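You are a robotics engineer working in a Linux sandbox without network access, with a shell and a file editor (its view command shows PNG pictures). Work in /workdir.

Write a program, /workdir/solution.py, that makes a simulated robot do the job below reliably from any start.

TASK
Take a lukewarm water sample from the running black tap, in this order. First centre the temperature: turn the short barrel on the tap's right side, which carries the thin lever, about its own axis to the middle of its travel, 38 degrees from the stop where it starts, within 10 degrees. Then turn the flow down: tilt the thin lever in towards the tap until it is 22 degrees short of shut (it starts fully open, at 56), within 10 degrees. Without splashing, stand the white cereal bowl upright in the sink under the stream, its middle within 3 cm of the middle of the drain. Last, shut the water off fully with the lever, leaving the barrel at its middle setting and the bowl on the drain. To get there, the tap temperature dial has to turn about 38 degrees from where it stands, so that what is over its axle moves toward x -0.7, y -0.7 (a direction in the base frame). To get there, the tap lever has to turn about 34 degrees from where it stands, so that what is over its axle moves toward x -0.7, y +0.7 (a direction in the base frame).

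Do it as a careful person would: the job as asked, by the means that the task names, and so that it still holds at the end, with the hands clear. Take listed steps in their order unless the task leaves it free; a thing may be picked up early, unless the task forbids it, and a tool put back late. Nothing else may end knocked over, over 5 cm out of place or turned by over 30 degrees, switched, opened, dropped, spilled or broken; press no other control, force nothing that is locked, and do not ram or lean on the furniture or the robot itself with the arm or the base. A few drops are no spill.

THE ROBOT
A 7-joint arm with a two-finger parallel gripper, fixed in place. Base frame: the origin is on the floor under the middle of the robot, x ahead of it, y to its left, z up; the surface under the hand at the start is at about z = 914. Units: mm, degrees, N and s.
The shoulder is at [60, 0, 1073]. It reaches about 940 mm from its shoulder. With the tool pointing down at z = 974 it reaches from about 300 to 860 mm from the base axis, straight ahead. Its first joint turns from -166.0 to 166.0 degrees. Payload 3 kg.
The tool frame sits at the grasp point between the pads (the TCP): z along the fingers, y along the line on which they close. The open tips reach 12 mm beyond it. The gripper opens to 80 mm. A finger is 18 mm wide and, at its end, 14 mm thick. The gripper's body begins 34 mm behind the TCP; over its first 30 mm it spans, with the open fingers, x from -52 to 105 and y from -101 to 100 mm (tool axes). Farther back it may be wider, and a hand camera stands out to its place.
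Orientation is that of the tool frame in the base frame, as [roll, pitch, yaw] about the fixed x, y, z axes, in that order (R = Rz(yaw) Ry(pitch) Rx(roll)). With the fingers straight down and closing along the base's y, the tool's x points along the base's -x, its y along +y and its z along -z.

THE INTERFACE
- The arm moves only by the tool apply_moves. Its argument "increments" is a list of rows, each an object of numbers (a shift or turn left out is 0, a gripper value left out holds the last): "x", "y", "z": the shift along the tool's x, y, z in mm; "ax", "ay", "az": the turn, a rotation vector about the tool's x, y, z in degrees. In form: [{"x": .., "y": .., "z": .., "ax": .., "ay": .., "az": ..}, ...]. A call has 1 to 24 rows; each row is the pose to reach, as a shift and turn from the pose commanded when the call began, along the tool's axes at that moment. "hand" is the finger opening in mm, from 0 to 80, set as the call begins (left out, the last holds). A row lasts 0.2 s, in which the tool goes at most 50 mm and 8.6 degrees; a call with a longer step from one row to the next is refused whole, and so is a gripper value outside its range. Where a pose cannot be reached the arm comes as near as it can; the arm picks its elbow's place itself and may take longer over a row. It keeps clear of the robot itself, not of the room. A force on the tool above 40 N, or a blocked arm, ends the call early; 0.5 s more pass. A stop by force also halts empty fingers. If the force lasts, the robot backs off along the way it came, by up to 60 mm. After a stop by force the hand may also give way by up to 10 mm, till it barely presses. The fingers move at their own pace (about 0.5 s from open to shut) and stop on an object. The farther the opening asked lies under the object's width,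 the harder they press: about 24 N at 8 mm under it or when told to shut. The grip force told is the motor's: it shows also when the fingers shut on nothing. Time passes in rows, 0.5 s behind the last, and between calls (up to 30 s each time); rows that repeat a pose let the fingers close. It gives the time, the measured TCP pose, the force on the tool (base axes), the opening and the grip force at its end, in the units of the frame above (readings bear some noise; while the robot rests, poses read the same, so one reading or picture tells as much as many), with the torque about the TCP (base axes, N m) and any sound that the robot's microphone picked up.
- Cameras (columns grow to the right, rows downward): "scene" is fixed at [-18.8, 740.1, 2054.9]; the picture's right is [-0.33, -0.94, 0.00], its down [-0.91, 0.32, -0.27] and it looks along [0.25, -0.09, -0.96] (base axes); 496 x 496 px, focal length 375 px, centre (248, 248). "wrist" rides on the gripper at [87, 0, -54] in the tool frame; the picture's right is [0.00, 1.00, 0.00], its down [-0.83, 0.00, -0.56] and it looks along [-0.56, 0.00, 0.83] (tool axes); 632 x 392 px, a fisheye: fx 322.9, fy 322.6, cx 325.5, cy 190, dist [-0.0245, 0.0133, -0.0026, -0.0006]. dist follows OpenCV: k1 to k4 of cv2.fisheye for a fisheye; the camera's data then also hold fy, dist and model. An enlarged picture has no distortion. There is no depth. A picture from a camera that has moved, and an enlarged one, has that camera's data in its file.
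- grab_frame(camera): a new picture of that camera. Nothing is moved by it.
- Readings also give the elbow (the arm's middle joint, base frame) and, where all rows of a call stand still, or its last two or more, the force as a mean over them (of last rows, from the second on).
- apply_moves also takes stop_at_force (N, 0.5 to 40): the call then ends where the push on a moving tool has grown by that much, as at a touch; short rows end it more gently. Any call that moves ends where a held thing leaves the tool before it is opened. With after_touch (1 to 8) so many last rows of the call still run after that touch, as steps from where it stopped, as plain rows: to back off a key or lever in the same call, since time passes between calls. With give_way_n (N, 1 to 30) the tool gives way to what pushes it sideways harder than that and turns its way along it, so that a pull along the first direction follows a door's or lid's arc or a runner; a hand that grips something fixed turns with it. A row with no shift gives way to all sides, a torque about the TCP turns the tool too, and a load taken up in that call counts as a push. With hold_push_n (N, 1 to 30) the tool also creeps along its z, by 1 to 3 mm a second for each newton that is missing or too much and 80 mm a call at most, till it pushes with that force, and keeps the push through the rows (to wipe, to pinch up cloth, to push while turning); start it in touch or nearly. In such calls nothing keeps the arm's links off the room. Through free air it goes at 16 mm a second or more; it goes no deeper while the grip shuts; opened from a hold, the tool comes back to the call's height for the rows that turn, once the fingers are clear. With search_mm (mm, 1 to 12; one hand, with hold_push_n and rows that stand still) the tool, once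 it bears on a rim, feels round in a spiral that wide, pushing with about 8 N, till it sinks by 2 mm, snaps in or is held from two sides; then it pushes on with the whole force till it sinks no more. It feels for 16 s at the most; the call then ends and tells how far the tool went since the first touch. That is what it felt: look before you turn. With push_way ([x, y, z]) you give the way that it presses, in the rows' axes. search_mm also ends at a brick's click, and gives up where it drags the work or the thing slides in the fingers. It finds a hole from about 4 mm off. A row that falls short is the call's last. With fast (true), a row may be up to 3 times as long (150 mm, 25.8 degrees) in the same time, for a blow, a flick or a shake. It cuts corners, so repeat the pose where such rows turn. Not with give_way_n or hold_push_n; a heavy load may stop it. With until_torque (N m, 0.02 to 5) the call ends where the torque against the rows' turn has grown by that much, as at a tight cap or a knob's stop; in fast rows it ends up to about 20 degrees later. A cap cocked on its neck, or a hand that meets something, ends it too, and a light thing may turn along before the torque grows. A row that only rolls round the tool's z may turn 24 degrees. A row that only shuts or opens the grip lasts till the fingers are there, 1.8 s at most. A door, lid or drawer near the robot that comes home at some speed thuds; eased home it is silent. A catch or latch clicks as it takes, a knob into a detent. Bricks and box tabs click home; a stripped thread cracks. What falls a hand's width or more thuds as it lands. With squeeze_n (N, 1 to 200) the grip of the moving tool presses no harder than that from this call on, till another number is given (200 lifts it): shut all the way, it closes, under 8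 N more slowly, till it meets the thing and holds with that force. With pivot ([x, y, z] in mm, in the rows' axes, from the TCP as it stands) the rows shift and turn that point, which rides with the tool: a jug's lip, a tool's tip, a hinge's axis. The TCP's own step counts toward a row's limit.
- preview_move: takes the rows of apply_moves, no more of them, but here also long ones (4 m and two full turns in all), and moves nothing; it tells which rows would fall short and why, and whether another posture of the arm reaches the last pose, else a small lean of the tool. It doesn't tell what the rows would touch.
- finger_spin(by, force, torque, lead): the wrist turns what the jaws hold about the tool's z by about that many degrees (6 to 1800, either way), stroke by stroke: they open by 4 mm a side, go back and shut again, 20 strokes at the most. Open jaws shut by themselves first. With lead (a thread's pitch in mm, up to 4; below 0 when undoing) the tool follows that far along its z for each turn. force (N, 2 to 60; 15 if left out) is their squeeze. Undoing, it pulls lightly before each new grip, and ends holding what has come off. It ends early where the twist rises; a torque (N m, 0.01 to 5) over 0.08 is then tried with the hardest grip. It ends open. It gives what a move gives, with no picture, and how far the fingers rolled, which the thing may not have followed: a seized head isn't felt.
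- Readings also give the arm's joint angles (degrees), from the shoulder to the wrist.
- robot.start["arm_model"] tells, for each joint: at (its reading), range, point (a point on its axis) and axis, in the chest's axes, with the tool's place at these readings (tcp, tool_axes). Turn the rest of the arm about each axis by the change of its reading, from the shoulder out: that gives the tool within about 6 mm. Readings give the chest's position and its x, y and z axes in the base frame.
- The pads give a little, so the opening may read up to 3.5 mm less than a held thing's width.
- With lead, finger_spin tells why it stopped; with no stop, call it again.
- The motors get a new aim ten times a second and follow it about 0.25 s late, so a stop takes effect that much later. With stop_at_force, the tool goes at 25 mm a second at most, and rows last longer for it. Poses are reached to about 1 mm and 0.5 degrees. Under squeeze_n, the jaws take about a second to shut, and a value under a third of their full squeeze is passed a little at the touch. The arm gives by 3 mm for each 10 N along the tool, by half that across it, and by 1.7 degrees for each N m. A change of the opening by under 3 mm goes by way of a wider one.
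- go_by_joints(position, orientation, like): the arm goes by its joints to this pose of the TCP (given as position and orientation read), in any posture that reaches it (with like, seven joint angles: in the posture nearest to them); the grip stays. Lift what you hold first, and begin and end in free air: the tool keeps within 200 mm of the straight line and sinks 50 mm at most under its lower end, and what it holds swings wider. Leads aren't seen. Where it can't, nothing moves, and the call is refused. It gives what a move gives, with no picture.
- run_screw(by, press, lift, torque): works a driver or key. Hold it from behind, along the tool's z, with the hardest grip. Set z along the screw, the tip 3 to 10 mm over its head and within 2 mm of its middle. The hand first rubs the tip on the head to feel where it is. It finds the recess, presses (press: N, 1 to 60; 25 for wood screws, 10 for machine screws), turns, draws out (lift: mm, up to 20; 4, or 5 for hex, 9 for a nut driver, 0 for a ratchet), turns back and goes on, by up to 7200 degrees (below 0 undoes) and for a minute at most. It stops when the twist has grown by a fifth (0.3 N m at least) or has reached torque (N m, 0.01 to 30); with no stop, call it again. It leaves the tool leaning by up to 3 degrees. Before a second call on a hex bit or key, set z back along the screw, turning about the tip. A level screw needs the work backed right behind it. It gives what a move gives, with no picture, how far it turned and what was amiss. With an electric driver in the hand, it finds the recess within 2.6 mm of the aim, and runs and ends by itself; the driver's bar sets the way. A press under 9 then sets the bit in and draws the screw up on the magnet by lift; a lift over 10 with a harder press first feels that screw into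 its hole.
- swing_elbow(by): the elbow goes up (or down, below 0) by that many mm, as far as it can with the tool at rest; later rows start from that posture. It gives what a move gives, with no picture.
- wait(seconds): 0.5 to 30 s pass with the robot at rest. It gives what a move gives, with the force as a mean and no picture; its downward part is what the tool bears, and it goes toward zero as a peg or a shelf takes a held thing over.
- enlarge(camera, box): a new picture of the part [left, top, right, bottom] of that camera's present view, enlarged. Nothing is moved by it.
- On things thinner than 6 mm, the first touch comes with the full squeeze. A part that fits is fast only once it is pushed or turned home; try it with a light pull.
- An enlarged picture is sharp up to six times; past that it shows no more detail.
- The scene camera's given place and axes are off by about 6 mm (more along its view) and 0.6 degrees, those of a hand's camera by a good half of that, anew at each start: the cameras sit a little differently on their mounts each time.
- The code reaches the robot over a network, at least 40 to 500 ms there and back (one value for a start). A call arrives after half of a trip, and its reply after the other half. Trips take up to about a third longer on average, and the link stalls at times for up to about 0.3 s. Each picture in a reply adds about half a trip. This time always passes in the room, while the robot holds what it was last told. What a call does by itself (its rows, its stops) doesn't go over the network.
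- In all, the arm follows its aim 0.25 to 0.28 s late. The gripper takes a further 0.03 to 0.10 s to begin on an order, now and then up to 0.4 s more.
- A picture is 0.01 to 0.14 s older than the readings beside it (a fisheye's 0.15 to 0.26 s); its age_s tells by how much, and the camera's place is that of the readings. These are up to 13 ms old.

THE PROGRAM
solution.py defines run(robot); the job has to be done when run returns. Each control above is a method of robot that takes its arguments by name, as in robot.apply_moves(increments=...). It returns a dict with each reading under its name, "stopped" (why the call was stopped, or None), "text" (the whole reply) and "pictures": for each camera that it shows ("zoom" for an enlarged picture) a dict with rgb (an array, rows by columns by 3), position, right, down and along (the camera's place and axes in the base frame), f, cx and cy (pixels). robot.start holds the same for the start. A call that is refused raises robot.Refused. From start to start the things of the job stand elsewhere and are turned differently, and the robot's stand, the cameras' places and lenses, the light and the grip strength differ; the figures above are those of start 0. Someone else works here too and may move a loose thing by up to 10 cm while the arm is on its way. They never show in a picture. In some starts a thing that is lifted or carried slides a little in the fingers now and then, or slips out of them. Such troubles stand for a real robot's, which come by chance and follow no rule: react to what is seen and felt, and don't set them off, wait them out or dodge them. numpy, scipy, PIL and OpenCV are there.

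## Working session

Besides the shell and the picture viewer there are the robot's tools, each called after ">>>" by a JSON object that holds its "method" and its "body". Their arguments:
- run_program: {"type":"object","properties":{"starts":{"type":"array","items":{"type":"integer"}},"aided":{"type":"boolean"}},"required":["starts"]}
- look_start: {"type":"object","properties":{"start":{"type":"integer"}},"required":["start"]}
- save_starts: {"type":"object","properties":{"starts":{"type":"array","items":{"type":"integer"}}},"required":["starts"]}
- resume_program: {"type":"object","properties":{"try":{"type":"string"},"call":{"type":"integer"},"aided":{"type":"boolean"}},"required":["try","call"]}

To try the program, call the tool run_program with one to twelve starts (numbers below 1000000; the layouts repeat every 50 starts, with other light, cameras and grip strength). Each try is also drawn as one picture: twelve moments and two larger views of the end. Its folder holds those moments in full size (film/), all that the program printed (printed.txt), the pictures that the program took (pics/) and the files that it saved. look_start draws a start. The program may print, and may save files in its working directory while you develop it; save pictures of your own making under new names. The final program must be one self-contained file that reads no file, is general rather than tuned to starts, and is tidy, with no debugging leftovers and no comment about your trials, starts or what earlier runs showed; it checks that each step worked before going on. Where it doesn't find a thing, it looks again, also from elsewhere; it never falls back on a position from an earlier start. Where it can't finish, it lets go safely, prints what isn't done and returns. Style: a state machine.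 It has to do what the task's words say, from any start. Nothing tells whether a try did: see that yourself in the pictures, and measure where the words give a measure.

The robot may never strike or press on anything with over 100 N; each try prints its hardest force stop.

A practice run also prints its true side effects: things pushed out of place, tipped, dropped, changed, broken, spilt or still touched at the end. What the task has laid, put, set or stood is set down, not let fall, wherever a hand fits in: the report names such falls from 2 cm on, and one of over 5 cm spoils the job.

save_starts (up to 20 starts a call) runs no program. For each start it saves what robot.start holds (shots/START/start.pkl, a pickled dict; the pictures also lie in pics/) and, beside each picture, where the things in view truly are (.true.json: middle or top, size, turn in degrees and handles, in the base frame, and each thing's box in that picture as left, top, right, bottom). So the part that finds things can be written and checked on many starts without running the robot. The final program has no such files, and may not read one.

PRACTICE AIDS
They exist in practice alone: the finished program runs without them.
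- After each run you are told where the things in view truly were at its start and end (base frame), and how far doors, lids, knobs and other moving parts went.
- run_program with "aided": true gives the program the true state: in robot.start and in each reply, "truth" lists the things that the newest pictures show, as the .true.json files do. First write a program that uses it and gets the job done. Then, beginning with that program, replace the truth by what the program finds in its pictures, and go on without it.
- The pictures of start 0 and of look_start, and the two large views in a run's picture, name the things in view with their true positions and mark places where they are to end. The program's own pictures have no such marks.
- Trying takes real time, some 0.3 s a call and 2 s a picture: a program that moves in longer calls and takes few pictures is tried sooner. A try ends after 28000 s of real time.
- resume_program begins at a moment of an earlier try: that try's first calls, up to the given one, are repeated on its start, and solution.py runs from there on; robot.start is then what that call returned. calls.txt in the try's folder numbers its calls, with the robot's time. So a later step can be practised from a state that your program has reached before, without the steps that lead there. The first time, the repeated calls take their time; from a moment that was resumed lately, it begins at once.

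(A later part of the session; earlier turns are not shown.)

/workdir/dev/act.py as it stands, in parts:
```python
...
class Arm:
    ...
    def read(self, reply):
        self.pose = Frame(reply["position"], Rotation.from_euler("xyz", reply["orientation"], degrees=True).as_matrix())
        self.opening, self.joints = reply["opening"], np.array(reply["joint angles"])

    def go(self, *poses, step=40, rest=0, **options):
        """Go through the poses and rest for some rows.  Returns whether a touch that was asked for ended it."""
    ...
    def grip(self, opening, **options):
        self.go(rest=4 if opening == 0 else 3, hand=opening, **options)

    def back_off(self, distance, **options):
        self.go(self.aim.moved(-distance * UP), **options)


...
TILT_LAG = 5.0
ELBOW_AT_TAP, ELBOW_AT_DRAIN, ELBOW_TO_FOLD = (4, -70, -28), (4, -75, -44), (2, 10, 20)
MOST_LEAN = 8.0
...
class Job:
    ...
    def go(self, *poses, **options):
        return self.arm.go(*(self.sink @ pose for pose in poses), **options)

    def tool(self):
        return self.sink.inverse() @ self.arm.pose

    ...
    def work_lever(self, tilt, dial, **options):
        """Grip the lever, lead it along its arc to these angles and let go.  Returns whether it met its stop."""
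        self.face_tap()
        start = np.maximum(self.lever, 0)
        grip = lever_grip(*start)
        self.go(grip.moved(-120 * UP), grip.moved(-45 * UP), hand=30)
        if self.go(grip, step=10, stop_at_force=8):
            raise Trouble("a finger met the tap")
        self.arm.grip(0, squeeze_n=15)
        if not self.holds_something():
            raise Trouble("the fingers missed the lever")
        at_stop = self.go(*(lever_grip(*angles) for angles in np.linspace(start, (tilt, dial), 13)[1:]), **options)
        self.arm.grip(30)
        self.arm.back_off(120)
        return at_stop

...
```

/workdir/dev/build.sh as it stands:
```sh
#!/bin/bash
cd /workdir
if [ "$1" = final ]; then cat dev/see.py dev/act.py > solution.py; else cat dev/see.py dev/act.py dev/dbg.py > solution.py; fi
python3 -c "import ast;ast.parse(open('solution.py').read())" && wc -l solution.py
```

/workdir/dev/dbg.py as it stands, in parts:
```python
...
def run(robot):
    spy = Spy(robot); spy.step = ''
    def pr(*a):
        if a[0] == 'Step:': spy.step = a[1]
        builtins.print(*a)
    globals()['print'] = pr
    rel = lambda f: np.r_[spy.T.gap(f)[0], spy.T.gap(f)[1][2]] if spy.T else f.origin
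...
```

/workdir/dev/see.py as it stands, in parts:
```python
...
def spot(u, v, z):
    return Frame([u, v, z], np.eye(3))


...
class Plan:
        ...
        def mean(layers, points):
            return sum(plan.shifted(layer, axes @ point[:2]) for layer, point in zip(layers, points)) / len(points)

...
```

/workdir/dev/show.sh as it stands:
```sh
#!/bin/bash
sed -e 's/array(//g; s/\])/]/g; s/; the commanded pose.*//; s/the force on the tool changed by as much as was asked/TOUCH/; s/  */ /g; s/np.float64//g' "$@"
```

```bash
cd /workdir; cat > dev/t20.py <<'EOF'
import re,glob,numpy as np,sys,collections
np.set_printoptions(precision=1,suppress=True,linewidth=200)
D=collections.defaultdict(list)
for f in sorted(sum((glob.glob(f'runs/{p}*/printed.txt') for p in sys.argv[1:]),[])):
    L=open(f).read().replace('array(','').split('\n'); k=collections.Counter()
    for i,l in enumerate(L):
        if l.startswith('Step'): st=l[6:]
        if 'fit_bowl' in l and 'None' not in l and 'TRUE' in L[i-1]:
            k[st]+=1
            num=lambda s:np.array([float(x) for x in re.findall(r'-?\d+\.?\d*',s)])
            a=num(l); t=num(L[i-1].split('TRUE')[1]); D[st+str(k[st])].append([*(a[:3]-t[2:5]),np.hypot(*a[6:8]),t[5],a[5],a[8:].max(),len(a)-8])
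for k,v in D.items(): v=np.array(v); print(k,len(v),'mean',v.mean(0),'sd',v.std(0)[:3],'min share',v[:,6].min(), 'max err',abs(v[:,:3]).max(0))
EOF
python3 dev/t20.py 017 018; dev/show.sh runs/018_start7/printed.txt | sed -n '/Step: pick_bowl/,/Step: shut_off/p' | cut -c1-190
```

```text
find_bowl1 9 mean [ -4.5  -1.2  -0.4   0.4   0.  914.1   1.    1. ] sd [8.4 7.8 0.7] min share 0.94 max err [19.9 18.8  1.2]
reach_bowl1 9 mean [ -0.1  -0.3   1.    1.    0.  915.6   1.    1. ] sd [1.3 1.2 0.5] min share 0.84 max err [2.6 2.  1.7]
pick_bowl1 9 mean [ -0.4  -0.6   1.4   0.8   0.  916.    1.    1. ] sd [1.3 1.1 0.6] min share 0.95 max err [2.9 1.9 2.2]
pick_bowl2 9 mean [ -0.9  -0.7   1.8   1.1   1.4 945.6   0.9   1. ] sd [1.3 1.  0.8] min share 0.81 max err [2.6 1.7 3. ]
carry_bowl1 9 mean [ -0.7  -1.2   2.    1.8   2.1 949.    0.9   2.7] sd [1.1 0.8 0.7] min share 0.83 max err [2.3 2.4 3. ]
carry_bowl2 9 mean [ -0.   -1.2   1.7   2.4   2.8 789.8   0.9   2.1] sd [1.  0.8 0.8] min share 0.81 max err [2.4 2.7 2.8]
set_bowl1 9 mean [ -0.1  -1.4   1.5   0.6   0.9 714.9   0.8   6. ] sd [1.4 0.9 1.1] min share 0.77 max err [2.5 2.5 3.6]
check_bowl1 9 mean [  0.4  -0.7   1.3   2.3   2.2 686.9   0.9   1.7] sd [1.1 1.  0.6] min share 0.83 max err [1.8 1.9 2. ]
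Step: pick_bowl
 mv t75.3 6 {'hand': 40} [-225.4 -629.8 1018.7] F [-0.1 -0.4 -0.3] T [-0. 1. 2.] op 39.9 q [81, -36, -93, 125, -57, 44, -68] 
 pic 13 wrist TRUE [19.6, 37.5] ([-142.5, -636. , 947.5], 0) True
 fit_bowl (([-141. , -634.9, 949.6], 'foot', [-140.7, -634.3, 915.6], 'lean', [-0.4, -1. ]), [0.99]
 mv t76.6 2 {} [-222.2 -629.7 1003.6] F [ 0.2 -0.1 1. ] T [-0. 4. 0.] op 39.9 q [84, -36, -97, 124, -58, 44, -67] 
 mv t78.8 6 {'stop_at_force': 8} [-209.6 -634.7 965.7] F [ 0.1 0.7 -0.2] T [-3. -1. -2.] op 39.9 q [91, -38, -105, 122, -63, 41, -65] 
 mv t80.4 4 {'hand': 0, 'squeeze_n': 200} [-209.7 -634.7 965.2] F [-1.1 -0.4 -0.2] T [-1.1 12. -2. ] op 11.2 q [92, -38, -105, 122, -62, 41, -65] 
 mv t82.0 5 {} [-210.2 -634.7 995.2] F [-0.1 0.2 -3.2] T [-2.2 22. 1. ] op 11.2 q [88, -37, -100, 122, -59, 44, -67] 
 pic 14 wrist TRUE [19.6, 37.5] ([-139.5, -635.9, 977.5], 0) True
 fit_bowl (([-140. , -635.3, 980.3], 'foot', [-140.3, -635.1, 946.3], 'lean', [ 0.4, -0.3]), [0.81]
Step: carry_bowl
 mv t88.5 24 {} [-353.1 -242.3 1002.8] F [ 0.7 -0.3 -3.3] T [ 8.9 18.1 3. ] op 11.2 q [67, -7, -36, 137, -31, 50, -12] 
 mv t90.3 2 {} [-354.1 -241.9 1001.5] F [-0.1 -0.4 -3.1] T [14.8 22.1 0. ] op 11.2 q [67, -7, -36, 137, -31, 49, -12] 
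 pic 15 wrist TRUE [19.6, 37.5] ([-290.5, -272.2, 983.5], 1) True
 fit_bowl (([-289.4, -272. , 985.9], 'foot', [-289.8, -272.3, 951.9], 'lean', [0.7, 0.5]), [0.88]
 mv t94.0 14 {} [-326.7 -9.3 843.1] F [ 0.1 0.3 -4.1] T [ 4.8 20. 0. ] op 11.2 q [69, 36, -24, 108, -9, 36, -23] 
 pic 16 wrist TRUE [19.6, 37.5] ([-256.6, -20.9, 825.5], 1) True
 fit_bowl (([-256.8, -21. , 828.3], 'foot', [-257.2, -21.6, 794.3], 'lean', [0.6, 1. ]), [0.84]
Step: set_bowl
 mv t96.7 9 {} [-233. 12.8 764.1] F [ 0.2 -0.7 -4. ] T [ 4.8 29. -2. ] op 11.2 q [58, 57, -19, 82, -5, 39, -25] 
 pic 17 wrist TRUE [19.6, 37.5] ([-163.8, -3.1, 746.5], 0) True
 fit_bowl (([-164.9, -2.9, 750.1], 'foot', [-165. , -2.9, 716.1], 'lean', [ 0.2, -0. ]), [0.84]
 mv t98.2 3 {} [-232.4 13.4 753.6] F [ 0.2 -0.5 -4.1] T [ 9.8 30.1 -2. ] op 11.2 q [57, 59, -19, 81, -5, 38, -24] 
 mv t100.2 9 {'stop_at_force': 4} [-232.4 12.8 736.1] F [-0.8 -0.8 -2.7] T [ 3.8 20. -5. ] op 11.3 q [57, 61, -19, 80, -5, 37, -24] stopped in row 7: TOUCH
 mv t101.6 3 {'hand': 36} [-232.5 12.8 736. ] F [ 1.1 -0.3 0.3] T [ 1. -1. 3.] op 35.7 q [57, 61, -19, 80, -5, 37, -24] 
 mv t102.6 2 {} [-246.3 22.1 782.8] F [-0. 0.1 -0.2] T [ 1. -1. 1.] op 35.7 q [59, 54, -19, 84, -6, 40, -23] 
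Step: check_bowl
 mv t104.2 5 {} [-297.3 7.6 870.7] F [-0.7 0.4 -0.1] T [-4. 3. -3.] op 35.7 q [64, 38, -20, 99, -10, 42, -24] 
 pic 18 wrist TRUE [19.6, 37.5] ([-163.8, -4.1, 718.5], 3) True
 fit_bowl (([-162.3, -3.4, 720.3], 'foot', [-161. , -2.1, 686.3], 'lean', [-2.2, -2.1]), [0.87]
The bowl is 1 mm off the drain and leans 3 degrees.
Step: shut_off
```

```bash
cd /workdir; python3 - <<'EOF'
s=open('dev/act.py').read()
s=s.replace("(4, -75, -44)","(4, -75, -47)")
s=s.replace("""        self.arm.grip(30)
        self.arm.back_off(120)
""","""        if at_stop:
            self.go(spot(0, 2.5, 0) @ self.tool(), rest=2)
        self.arm.grip(30)
        self.arm.back_off(120)
""")
open('dev/act.py','w').write(s)
EOF
dev/build.sh
```

```text
1001 solution.py
```

>>> {"method": "run_program", "body": {"starts": [10,27,31], "aided": true}}

```text
start 10: the program ran to its end; ended at 143 s after 74 calls; force stops 0; side effects: none; picture: runs/019_start10/film.png
truly, at the start (base frame, mm): tap temperature dial middle [473.0, 736.0, 975.0], turned to 0.0 degrees (shut 0.0, open 75.0); tap lever middle [495.0, 714.0, 1003.0], turned to 56.0 degrees (shut 0.0, open 56.0); cereal bowl middle [688.0, 213.0, 948.0], turned -53.0 degrees; sink top [240.0, 594.0, 695.0], turned -45.0 degrees; sprayer trigger middle [636.0, 539.0, 1032.0], slid to -0.0 (shut 0.0, open 5.0); side sprayer middle [656.0, 570.0, 999.0], turned -45.0 degrees; flip lid middle [743.0, 387.0, 1085.0], turned to 112.0 degrees (shut 0.0, open 125.0); dish soap bottle middle [731.0, 375.0, 992.0], turned -45.0 degrees
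truly, at the end (base frame, mm): tap temperature dial middle [473.0, 736.0, 975.0], turned to 38.0 degrees (shut 0.0, open 75.0); tap lever middle [456.0, 715.0, 1009.0], turned to -0.0 degrees (shut 0.0, open 56.0); cereal bowl middle [313.0, 665.0, 719.0], turned -79.0 degrees; sink top [240.0, 594.0, 695.0], turned -45.0 degrees; sprayer trigger middle [636.0, 539.0, 1032.0], slid to -0.0 (shut 0.0, open 5.0); side sprayer middle [656.0, 570.0, 999.0], turned -45.0 degrees; dish soap bottle middle [731.0, 375.0, 992.0], turned -45.0 degrees; flip lid middle [743.0, 387.0, 1085.0], turned to 112.0 degrees (shut 0.0, open 125.0); hand-written notice middle [495.0, 819.0, 1157.0], turned -45.0 degrees
truly, parts that move: tap temperature dial turns from 0 (shut) to 75 (open) degrees: 0 at the start, 0 to 38.8 on the way, 38 at the end; tap lever turns from 0 (shut) to 56 (open) degrees: 56 at the start, -0 to 56 on the way, -0 at the end; sprayer trigger slides from 0 (shut) to 5 (open) mm: -0 at the start, -0 to -0 on the way, -0 at the end; flip lid turns from 0 (shut) to 125 (open) degrees: 112 at the start, 112 to 112 on the way, 112 at the end; soap pump slides from 0 (shut) to 14 (open) mm: -0 at the start, -0 to -0 on the way, -0 at the end; sash window slides from 0 (shut) to 380 (open) mm: -0 at the start, -0 to -0 on the way, -0 at the end
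786.6] F [-0.  1.  0.] T [-1.4 -2.8 -1. ] op 35.4 q [53, 49, 29, 97, -58, 50, 6]  
Step: check_bowl
    mv t113.3 5 {} [-293.6   19.5  870.9] F [ 0.3  0.9 -0.4] T [ 2.1 -0.7 -2. ] op 35.4 q [46, 32, 36, 114, -52, 49, 4]  
    pic 18 wrist TRUE [21.4, 38.4] (array([-164.6,   -2.7,  721.1]), 1) True
       fit_bowl ((array([-163.5,   -4. ,  720.6]), 'foot', array([-162.8,   -3.4,  686.6]), 'lean', array([-1.1, -1.1])), [0.88])
The bowl is 1 mm off the drain and leans 2 degrees.
Step: shut_off
    mv t115.0 4 {} [-316.2  -92.9  970. ] F [ 0.1 -0.5 -1. ] T [2.1 0.7 0. ] op 35.4 q [30, 6, 41, 131, -34, 45, -14]  
    mv t117.8 11 {'hand': 80} [-200.  -141.8 1050.3] F [-0.   1.  -0.4] T [ 0.7 -3.5 -1. ] op 80.1 q [20, 7, 39, 129, 3, 12, -12]  
    joints t119.4 [-200.1 -140.2 1050.2] like [-4, 12, 62, 128, -18, 13, 4] q [-3, 11, 61, 128, -16, 13, 3] 
    joints t120.5 [-199.9 -139.4 1050.4] like [-10, 15, 68, 128, -28, 14, 11] q [-10, 15, 68, 128, -28, 14, 11] 
    mv t124.5 13 {'hand': 30} [ -58.7 -101.7 1051.7] F [-0.1 -0.4  0.4] T [5.6 4.3 2. ] op 30.3 q [9, 47, 59, 94, -54, 23, -53]  
    mv t126.9 5 {'stop_at_force': 8} [ -33.2  -86.3 1017.9] F [0.3 0.7 0.3] T [-0.   1.4  0. ] op 30.3 q [16, 53, 55, 87, -56, 23, -53]  
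    mv t130.5 4 {'hand': 0, 'squeeze_n': 15} [ -33.   -86.3 1018.2] F [-1.5 -2.1  0.2] T [-1.4 -1.4 -3. ] op 10.8 q [16, 53, 55, 87, -56, 23, -53]  
    mv t133.5 12 {'stop_at_force': 14} [ -34.7  -68.7 1020.9] F [ 2.1 -1.2 -0.5] T [ 3.6 -7.8 10. ] op 10.8 q [18, 53, 55, 86, -58, 24, -50] stopped in row 12: the force on the tool changed by as much as was asked; the commanded pose now lies on the row's line, as far along as the tool got 
    mv t134.7 3 {} [ -34.9  -68.7 1020.8] F [ 1.9 -5.4 -1.1] T [-0.7 -6.4 -3. ] op 10.8 q [18, 53, 55, 86, -58, 24, -51]  
    mv t136.5 3 {'hand': 30} [ -34.9  -68.8 1020.8] F [0.1 0.6 0.8] T [-0.7 -2.1 -1. ] op 30.2 q [18, 53, 55, 86, -58, 24, -51]  
    mv t137.9 4 {} [-106.3 -105.1 1110.3] F [ 0.1 -0.6 -0.3] T [0. 0. 3.] op 30.2 q [-2, 38, 69, 104, -50, 24, -53]  
    mv t141.2 13 {'hand': 80} [-199.8 -140.5 1051.1] F [-0.8  0.1 -0.8] T [ 1.4  1.4 -2. ] op 79.6 q [-10, 15, 68, 128, -25, 15, 9]  
    pic 19 wrist TRUE [-0.0, 38.0] (array([-164.6,   -2.7,  721.1]), 1) True
       fit_lever (array([ 0.6, 37.4]), [1.0, 1.0, 1.0])
The lever is at 0.6 and the barrel at 37.4 degrees.
    mv t142.9 3 {} [-258.7 -210.5 1070.4] F [ 0.6  0.9 -0.7] T [-4.2 -2.9 -4. ] op 79.6 q [-55, 24, 107, 137, -27, 24, -3]  
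Done.

start 27: the program ran to its end; ended at 139 s after 72 calls; force stops 0; side effects: none; picture: runs/019_start27/film.png
truly, at the start (base frame, mm): tap temperature dial middle [877.0, -332.0, 975.0], turned to 0.0 degrees (shut 0.0, open 75.0); tap lever middle [856.0, -354.0, 1003.0], turned to 56.0 degrees (shut 0.0, open 56.0); cereal bowl middle [294.0, -576.0, 948.0], turned 130.0 degrees; sink top [735.0, -99.0, 695.0], turned -135.0 degrees
truly, at the end (base frame, mm): tap temperature dial middle [877.0, -332.0, 975.0], turned to 38.0 degrees (shut 0.0, open 75.0); tap lever middle [857.0, -315.0, 1009.0], turned to -0.0 degrees (shut 0.0, open 56.0); cereal bowl middle [806.0, -173.0, 719.0], turned 109.0 degrees; sink top [735.0, -99.0, 695.0], turned -135.0 degrees; sprayer trigger middle [680.0, -495.0, 1032.0], slid to -0.0 (shut 0.0, open 5.0); side sprayer middle [712.0, -515.0, 999.0], turned -135.0 degrees; hand-written notice middle [960.0, -354.0, 1157.0], turned -135.0 degrees
truly, parts that move: tap temperature dial turns from 0 (shut) to 75 (open) degrees: 0 at the start, 0 to 38.7 on the way, 38 at the end; tap lever turns from 0 (shut) to 56 (open) degrees: 56 at the start, -0 to 56 on the way, -0 at the end; sprayer trigger slides from 0 (shut) to 5 (open) mm: -0 at the start, -0 to -0 on the way, -0 at the end; soap pump slides from 0 (shut) to 14 (open) mm: -0 at the start, -0 to -0 on the way, -0 at the end; sash window slides from 0 (shut) to 380 (open) mm: -0 at the start, -0 to -0 on the way, -0 at the end; flip lid turns from 0 (shut) to 125 (open) degrees: 112 at the start, 112 to 112 on the way, 112 at the end
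 35.9 q [-24, 61, 23, 79, -53, 49, -2]  
    mv t110.4 2 {} [-242.6   29.6  788. ] F [ 0.1 -0.8  0.3] T [ 0.  -1.4 -2. ] op 35.9 q [-23, 55, 25, 83, -51, 52, -2]  
Step: check_bowl
    mv t112.0 5 {} [-295.6   10.4  869.3] F [0.2 0.1 0. ] T [ 0.7 -0.7 -1. ] op 35.9 q [-28, 38, 30, 100, -49, 52, -1]  
    pic 18 wrist TRUE [21.7, 38.3] (array([-162.9,   -3.1,  719.6]), 1) True
       fit_bowl ((array([-163.9,   -4.4,  720.9]), 'foot', array([-163.7,   -4.7,  686.9]), 'lean', array([-0.5,  0.6])), [0.89])
The bowl is 1 mm off the drain and leans 1 degrees.
Step: shut_off
    mv t113.8 4 {} [-318.9  -97.3  969.1] F [-0.2 -0.6  0.5] T [-0.   4.2 -1. ] op 35.9 q [-40, 14, 33, 119, -36, 51, -8]  
    mv t116.7 11 {'hand': 80} [-198.  -140.6 1049.5] F [ 0.1 -0.4 -0.2] T [-2.1  0.7  0. ] op 80.2 q [-48, 12, 26, 120, -20, 15, 17]  
    joints t117.8 [-200.4 -139.5 1050.3] like [-60, 14, 38, 120, -28, 16, 23] q [-59, 14, 37, 120, -28, 16, 22] 
    mv t121.1 13 {'hand': 30} [ -61.6 -101.5 1052.5] F [ 0.1 -0.8  0. ] T [-0.   4.2 -1. ] op 29.6 q [-59, 43, 44, 87, -46, 21, -49]  
    mv t123.6 5 {'stop_at_force': 8} [ -31.2  -84.7 1016.6] F [-0.4  0.6 -0.7] T [-3.5  0.7 -1. ] op 29.6 q [-53, 51, 40, 77, -47, 23, -50]  
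    mv t126.1 4 {'hand': 0, 'squeeze_n': 15} [ -31.3  -84.8 1016.5] F [ 0.3 -0.6 -0.4] T [-3.5 -0.7 -2. ] op 10.9 q [-53, 51, 40, 77, -47, 23, -50]  
    mv t129.1 12 {'stop_at_force': 14} [ -34.   -66.9 1019.5] F [ 3.4 -1.  -1.3] T [ 2.9 -9.9 10. ] op 10.9 q [-50, 51, 39, 75, -47, 24, -48] stopped in row 12: the force on the tool changed by as much as was asked; the commanded pose now lies on the row's line, as far along as the tool got 
    mv t130.4 3 {} [ -34.   -66.8 1019.4] F [ 6.  -4.8 -2.8] T [  2.2 -10.6  -4. ] op 10.9 q [-50, 52, 39, 75, -46, 24, -49]  
    mv t132.1 3 {'hand': 30} [ -34.   -67.  1019.5] F [-0.2  0.2  0.1] T [ 0.7 -3.5 -3. ] op 29.9 q [-50, 52, 39, 75, -46, 24, -49]  
    mv t133.5 3 {} [-104.3 -102.8 1111.3] F [-1.1 -0.   0.5] T [-0.7  0.7 -4. ] op 29.9 q [-64, 32, 49, 96, -39, 23, -49]  
    mv t136.8 13 {'hand': 80} [-201.4 -140.5 1049.2] F [-0.1 -0.1  0.9] T [0.7 2.1 1. ] op 80.0 q [-57, 13, 35, 121, -24, 15, 20]  
    pic 19 wrist TRUE [-0.0, 38.0] (array([-162.9,   -3.1,  719.6]), 1) True
       fit_lever (array([ 0.5, 37.6]), [1.0, 1.0, 1.0])
The lever is at 0.5 and the barrel at 37.6 degrees.
    mv t138.8 3 {} [-262.  -211.4 1068.5] F [-0.1  0.2 -0.1] T [ 0.  -1.4  2. ] op 80.0 q [-71, -5, 46, 134, 22, 21, -25]  
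Done.

start 31: the program ran to its end; ended at 128 s after 69 calls; force stops 0; side effects: none; picture: runs/019_start31/film.png
truly, at the start (base frame, mm): tap temperature dial middle [585.0, -755.0, 975.0], turned to 0.0 degrees (shut 0.0, open 75.0); tap lever middle [555.0, -755.0, 1003.0], turned to 56.0 degrees (shut 0.0, open 56.0); cereal bowl middle [176.0, -432.0, 948.0], turned -92.0 degrees; sink top [650.0, -490.0, 695.0], turned -180.0 degrees
truly, at the end (base frame, mm): tap temperature dial middle [585.0, -755.0, 975.0], turned to 37.6 degrees (shut 0.0, open 75.0); tap lever middle [583.0, -729.0, 1009.0], turned to 0.2 degrees (shut 0.0, open 56.0); cereal bowl middle [648.0, -592.0, 719.0], turned -84.0 degrees; sink top [650.0, -490.0, 695.0], turned -180.0 degrees; sprayer trigger middle [331.0, -731.0, 1032.0], slid to -0.0 (shut 0.0, open 5.0); side sprayer middle [339.0, -767.0, 999.0], turned 180.0 degrees; flip lid middle [160.0, -698.0, 1085.0], turned to 112.0 degrees (shut 0.0, open 125.0); dish soap bottle middle [160.0, -682.0, 992.0], turned -180.0 degrees; hand-written notice middle [629.0, -830.0, 1157.0], turned -180.0 degrees
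truly, parts that move: tap temperature dial turns from 0 (shut) to 75 (open) degrees: 0 at the start, 0 to 37.9 on the way, 37.6 at the end; tap lever turns from 0 (shut) to 56 (open) degrees: 56 at the start, 0.2 to 56 on the way, 0.2 at the end; flip lid turns from 0 (shut) to 125 (open) degrees: 112 at the start, 112 to 112 on the way, 112 at the end; sprayer trigger slides from 0 (shut) to 5 (open) mm: -0 at the start, -0 to -0 on the way, -0 at the end; soap pump slides from 0 (shut) to 14 (open) mm: -0 at the start, -0 to -0 on the way, -0 at the end; sash window slides from 0 (shut) to 380 (open) mm: -0 at the start, -0 to -0 on the way, -0 at the end
anded pose now lies on the row's line, as far along as the tool got 
    mv t99.8 3 {'hand': 36} [-234.    -2.4  737.8] F [ 0.  -0.5 -0.1] T [ 3.  0. -1.] op 35.5 q [-47, 74, 18, 53, -46, 57, -11]  
    mv t101.0 2 {} [-248.1    4.8  783.9] F [-0.2  0.8  0.1] T [2. 1. 1.] op 35.5 q [-47, 67, 18, 59, -45, 58, -10]  
Step: check_bowl
    mv t102.5 5 {} [-295.7   -6.7  871.8] F [0.4 1.2 1. ] T [ 1. -1.  1.] op 35.5 q [-50, 50, 22, 78, -42, 58, -10]  
    pic 18 wrist TRUE [22.7, 37.9] (array([-164.4,   -3.5,  719.9]), 2) True
       fit_bowl ((array([-164.2,   -5.4,  722. ]), 'foot', array([-163.2,   -5.9,  688. ]), 'lean', array([-1.6,  0.7])), [0.89])
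The bowl is 2 mm off the drain and leans 2 degrees.
Step: shut_off
    mv t104.3 4 {} [-324.4 -113.9  973.2] F [-1.  -0.5  0.2] T [0. 0. 1.] op 35.5 q [-61, 23, 26, 105, -36, 56, -10]  
    mv t107.5 13 {'hand': 80} [-199.  -138.7 1046.2] F [-0.1 -0.4  0.8] T [-2.  1.  0.] op 80.0 q [-64, 20, 14, 107, -35, 24, 45]  
    mv t110.7 13 {'hand': 30} [ -59.1 -104.3 1049.7] F [ 0.  -0.6  0.4] T [-2.  3.  1.] op 29.7 q [-74, 45, 26, 75, -41, 26, -37]  
    mv t113.1 5 {'stop_at_force': 8} [ -33.6  -83.9 1018.8] F [-0.5  0.3  0.6] T [-0.  7. -2.] op 29.7 q [-70, 54, 24, 63, -41, 27, -39]  
    mv t115.4 4 {'hand': 0, 'squeeze_n': 15} [ -33.9  -83.9 1018.4] F [-1.4  0.4 -0.2] T [3. 1. 5.] op 11.1 q [-70, 54, 24, 63, -41, 27, -39]  
    mv t118.5 12 {'stop_at_force': 14} [ -35.3  -63.7 1021. ] F [-0.4  1.1  0.1] T [-0.  5.  2.] op 11.1 q [-67, 57, 24, 56, -40, 31, -40] stopped in row 12: the force on the tool changed by as much as was asked; the commanded pose now lies on the row's line, as far along as the tool got 
    mv t119.6 3 {} [ -35.6  -63.5 1020.8] F [-2.3 -4.5  0.5] T [-10.1  11.9  -7. ] op 11.1 q [-67, 57, 24, 57, -40, 30, -39]  
    mv t121.4 3 {'hand': 30} [ -35.6  -63.5 1020.8] F [-0.6 -0.3 -0.1] T [2. 2. 0.] op 29.9 q [-67, 57, 24, 57, -40, 30, -39]  
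    mv t122.6 3 {} [-106.5 -103.2 1109.4] F [ 0.7  0.2 -0.9] T [ 5.  2. -3.] op 29.9 q [-74, 33, 26, 85, -38, 27, -35]  
    mv t125.8 13 {'hand': 80} [-199.3 -139.1 1051.7] F [-0.6 -1.1  0.3] T [ 0. -7.  0.] op 80.0 q [-63, 19, 12, 107, -33, 25, 43]  
    pic 19 wrist TRUE [0.2, 37.6] (array([-164.4,   -3.5,  719.9]), 2) True
       fit_lever (array([ 0.8, 37. ]), [1.0, 1.0, 1.0])
The lever is at 0.8 and the barrel at 37.0 degrees.
    mv t127.5 3 {} [-258.7 -209.7 1070.5] F [ 0.5  0.3 -0.6] T [-1.  2.  3.] op 80.0 q [-70, 3, 18, 126, -15, 22, 23]  
Done.
```

```bash
cd /workdir; python3 - <<'EOF'
s=open('dev/dbg.py').read()
s=s.replace("""    def pr(*a):
        if a[0] == 'Step:': spy.step = a[1]
        builtins.print(*a)
""","""    log = open('log.txt', 'w')
    def pr(*a):
        if a[0] == 'Step:': spy.step = a[1]
        if a[0] in ('Trouble:', 'Done.', 'Not done:'): builtins.print(spy.step, *[str(x)[:100] for x in a])
        builtins.print(*a, file=log, flush=True)
""")
open('dev/dbg.py','w').write(s)
EOF
sed -i 's|printed.txt|log.txt|' dev/t20.py
cat > dev/brief.py <<'EOF'
import re,glob,sys,numpy as np
num=lambda s:[float(x) for x in re.findall(r'-?\d+\.?\d*',s)]
for d in sorted(sum((glob.glob(f'runs/{p}*') for p in sys.argv[1:]),[])):
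    import os; f=d+'/log.txt' if os.path.exists(d+'/log.txt') else d+'/printed.txt'
    L=open(f).read().replace('array(','').split('\n'); steps=[]; prev=None; ev=[]; t=0; st=''; sh=[]
    for l in L:
        if l.startswith('Step'): st=l[6:]; steps.append(st)
        m=re.match(r'\s+\w+ t([\d.]+)',l)
        if m: t=float(m.group(1))
        if 'TRUE' in l:
            a=num(l.split('TRUE')[1])
            if len(a)>=6:
                if prev and a[4]>940 and a[4]<955 and np.hypot(a[2]-prev[2],a[3]-prev[3])>5: ev.append(f'moved {a[2]-prev[2]:.0f},{a[3]-prev[3]:.0f}@{st}')
                if a[5]>5: ev.append(f'tilt{a[5]:.0f}@{st}')
                prev=a
        if 'fit_bowl' in l and 'None' in l: ev.append('nofit@'+st)
        if l.startswith('Trouble'): ev.append(l[9:50]+'@'+st)
    extra=[f'{s}x{steps.count(s)}' for s in dict.fromkeys(steps) if steps.count(s)>(2 if s in('centre_dial','lower_flow') else 1)]
    print(d[5:],t,extra,ev,[tuple(num(l)) for l in L if l.startswith('The ')][-4:],L[-2][:30])
EOF
python3 dev/brief.py 017 018 019; dev/build.sh
```

```text
017_start3 132.1 [] ['moved -31,6@measure_tap', 'moved 4,8@measure_tap'] [(57.1, 35.6), (20.7, 45.0), (2.0, 2.0), (1.4, 37.9)] Done.
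017_start5 134.1 [] ['moved 15,0@measure_tap'] [(56.9, 34.3), (24.4, 34.9), (1.0, 2.0), (1.1, 36.7)] Done.
018_start0 125.4 [] ['moved -12,-14@measure_tap', 'moved 6,6@measure_tap'] [(57.4, 34.2), (22.9, 37.0), (2.0, 3.0), (2.2, 36.9)] Done.
018_start1 133.8 [] ['moved -41,19@measure_tap'] [(56.7, 35.0), (21.8, 36.8), (2.0, 3.0), (0.7, 37.3)] Done.
018_start10 99.3 ['centre_dialx6'] ['moved -32,7@measure_tap', 'moved 4,6@measure_tap', 'stopped in row 3: the arm was blocked; th@centre_dial', 'stopped in row 3: the arm was blocked (fo@centre_dial', 'stopped in row 3: the arm was blocked; th@centre_dial', 'stopped in row 3: the arm was blocked; th@centre_dial', 'stopped in row 3: the arm was blocked; th@centre_dial', 'stopped in row 3: the arm was blocked (fo@centre_dial'] [(55.9, 4.1), (55.7, -4.0), (55.9, 4.6), (55.9, 1.5)] Not done: centre the temperatu
018_start11 136.9 [] ['moved -9,-4@measure_tap', 'moved 1,7@measure_tap'] [(56.8, 34.8), (20.8, 37.5), (1.0, 4.0), (2.5, 38.5)] Done.
018_start14 139.7 [] ['moved -0,-7@measure_tap', 'moved -1,10@measure_tap'] [(56.4, 37.5), (23.0, 38.3), (1.0, 1.0), (0.7, 37.8)] Done.
018_start18 178.1 ['lower_flowx3', 'shut_offx2'] ['moved 12,-10@measure_tap', 'moved -0,6@measure_tap', 'tilt8@carry_bowl'] [(23.6, 37.7), (2.0, 3.0), (4.8, 42.3), (1.2, 37.8)] Done.
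018_start2 121.4 [] ['moved -26,-3@measure_tap', 'moved 0,6@measure_tap'] [(56.3, 38.2), (22.9, 37.8), (1.0, 1.0), (1.2, 37.7)] Done.
018_start7 129.4 [] ['moved -11,-10@measure_tap', 'moved -5,4@measure_tap'] [(57.2, 35.7), (20.6, 37.3), (1.0, 3.0), (1.5, 37.1)] Done.
019_start10 142.9 [] ['moved -31,8@measure_tap'] [(57.0, 36.0), (22.0, 37.9), (1.0, 2.0), (0.6, 37.4)] Done.
019_start27 138.8 [] ['moved 7,7@measure_tap'] [(56.6, 37.3), (22.2, 37.9), (1.0, 1.0), (0.5, 37.6)] Done.
019_start31 127.5 [] ['moved -2,-13@measure_tap', 'moved -0,5@centre_dial'] [(56.7, 36.5), (23.3, 37.6), (2.0, 2.0), (0.8, 37.0)] Done.
1003 solution.py
```

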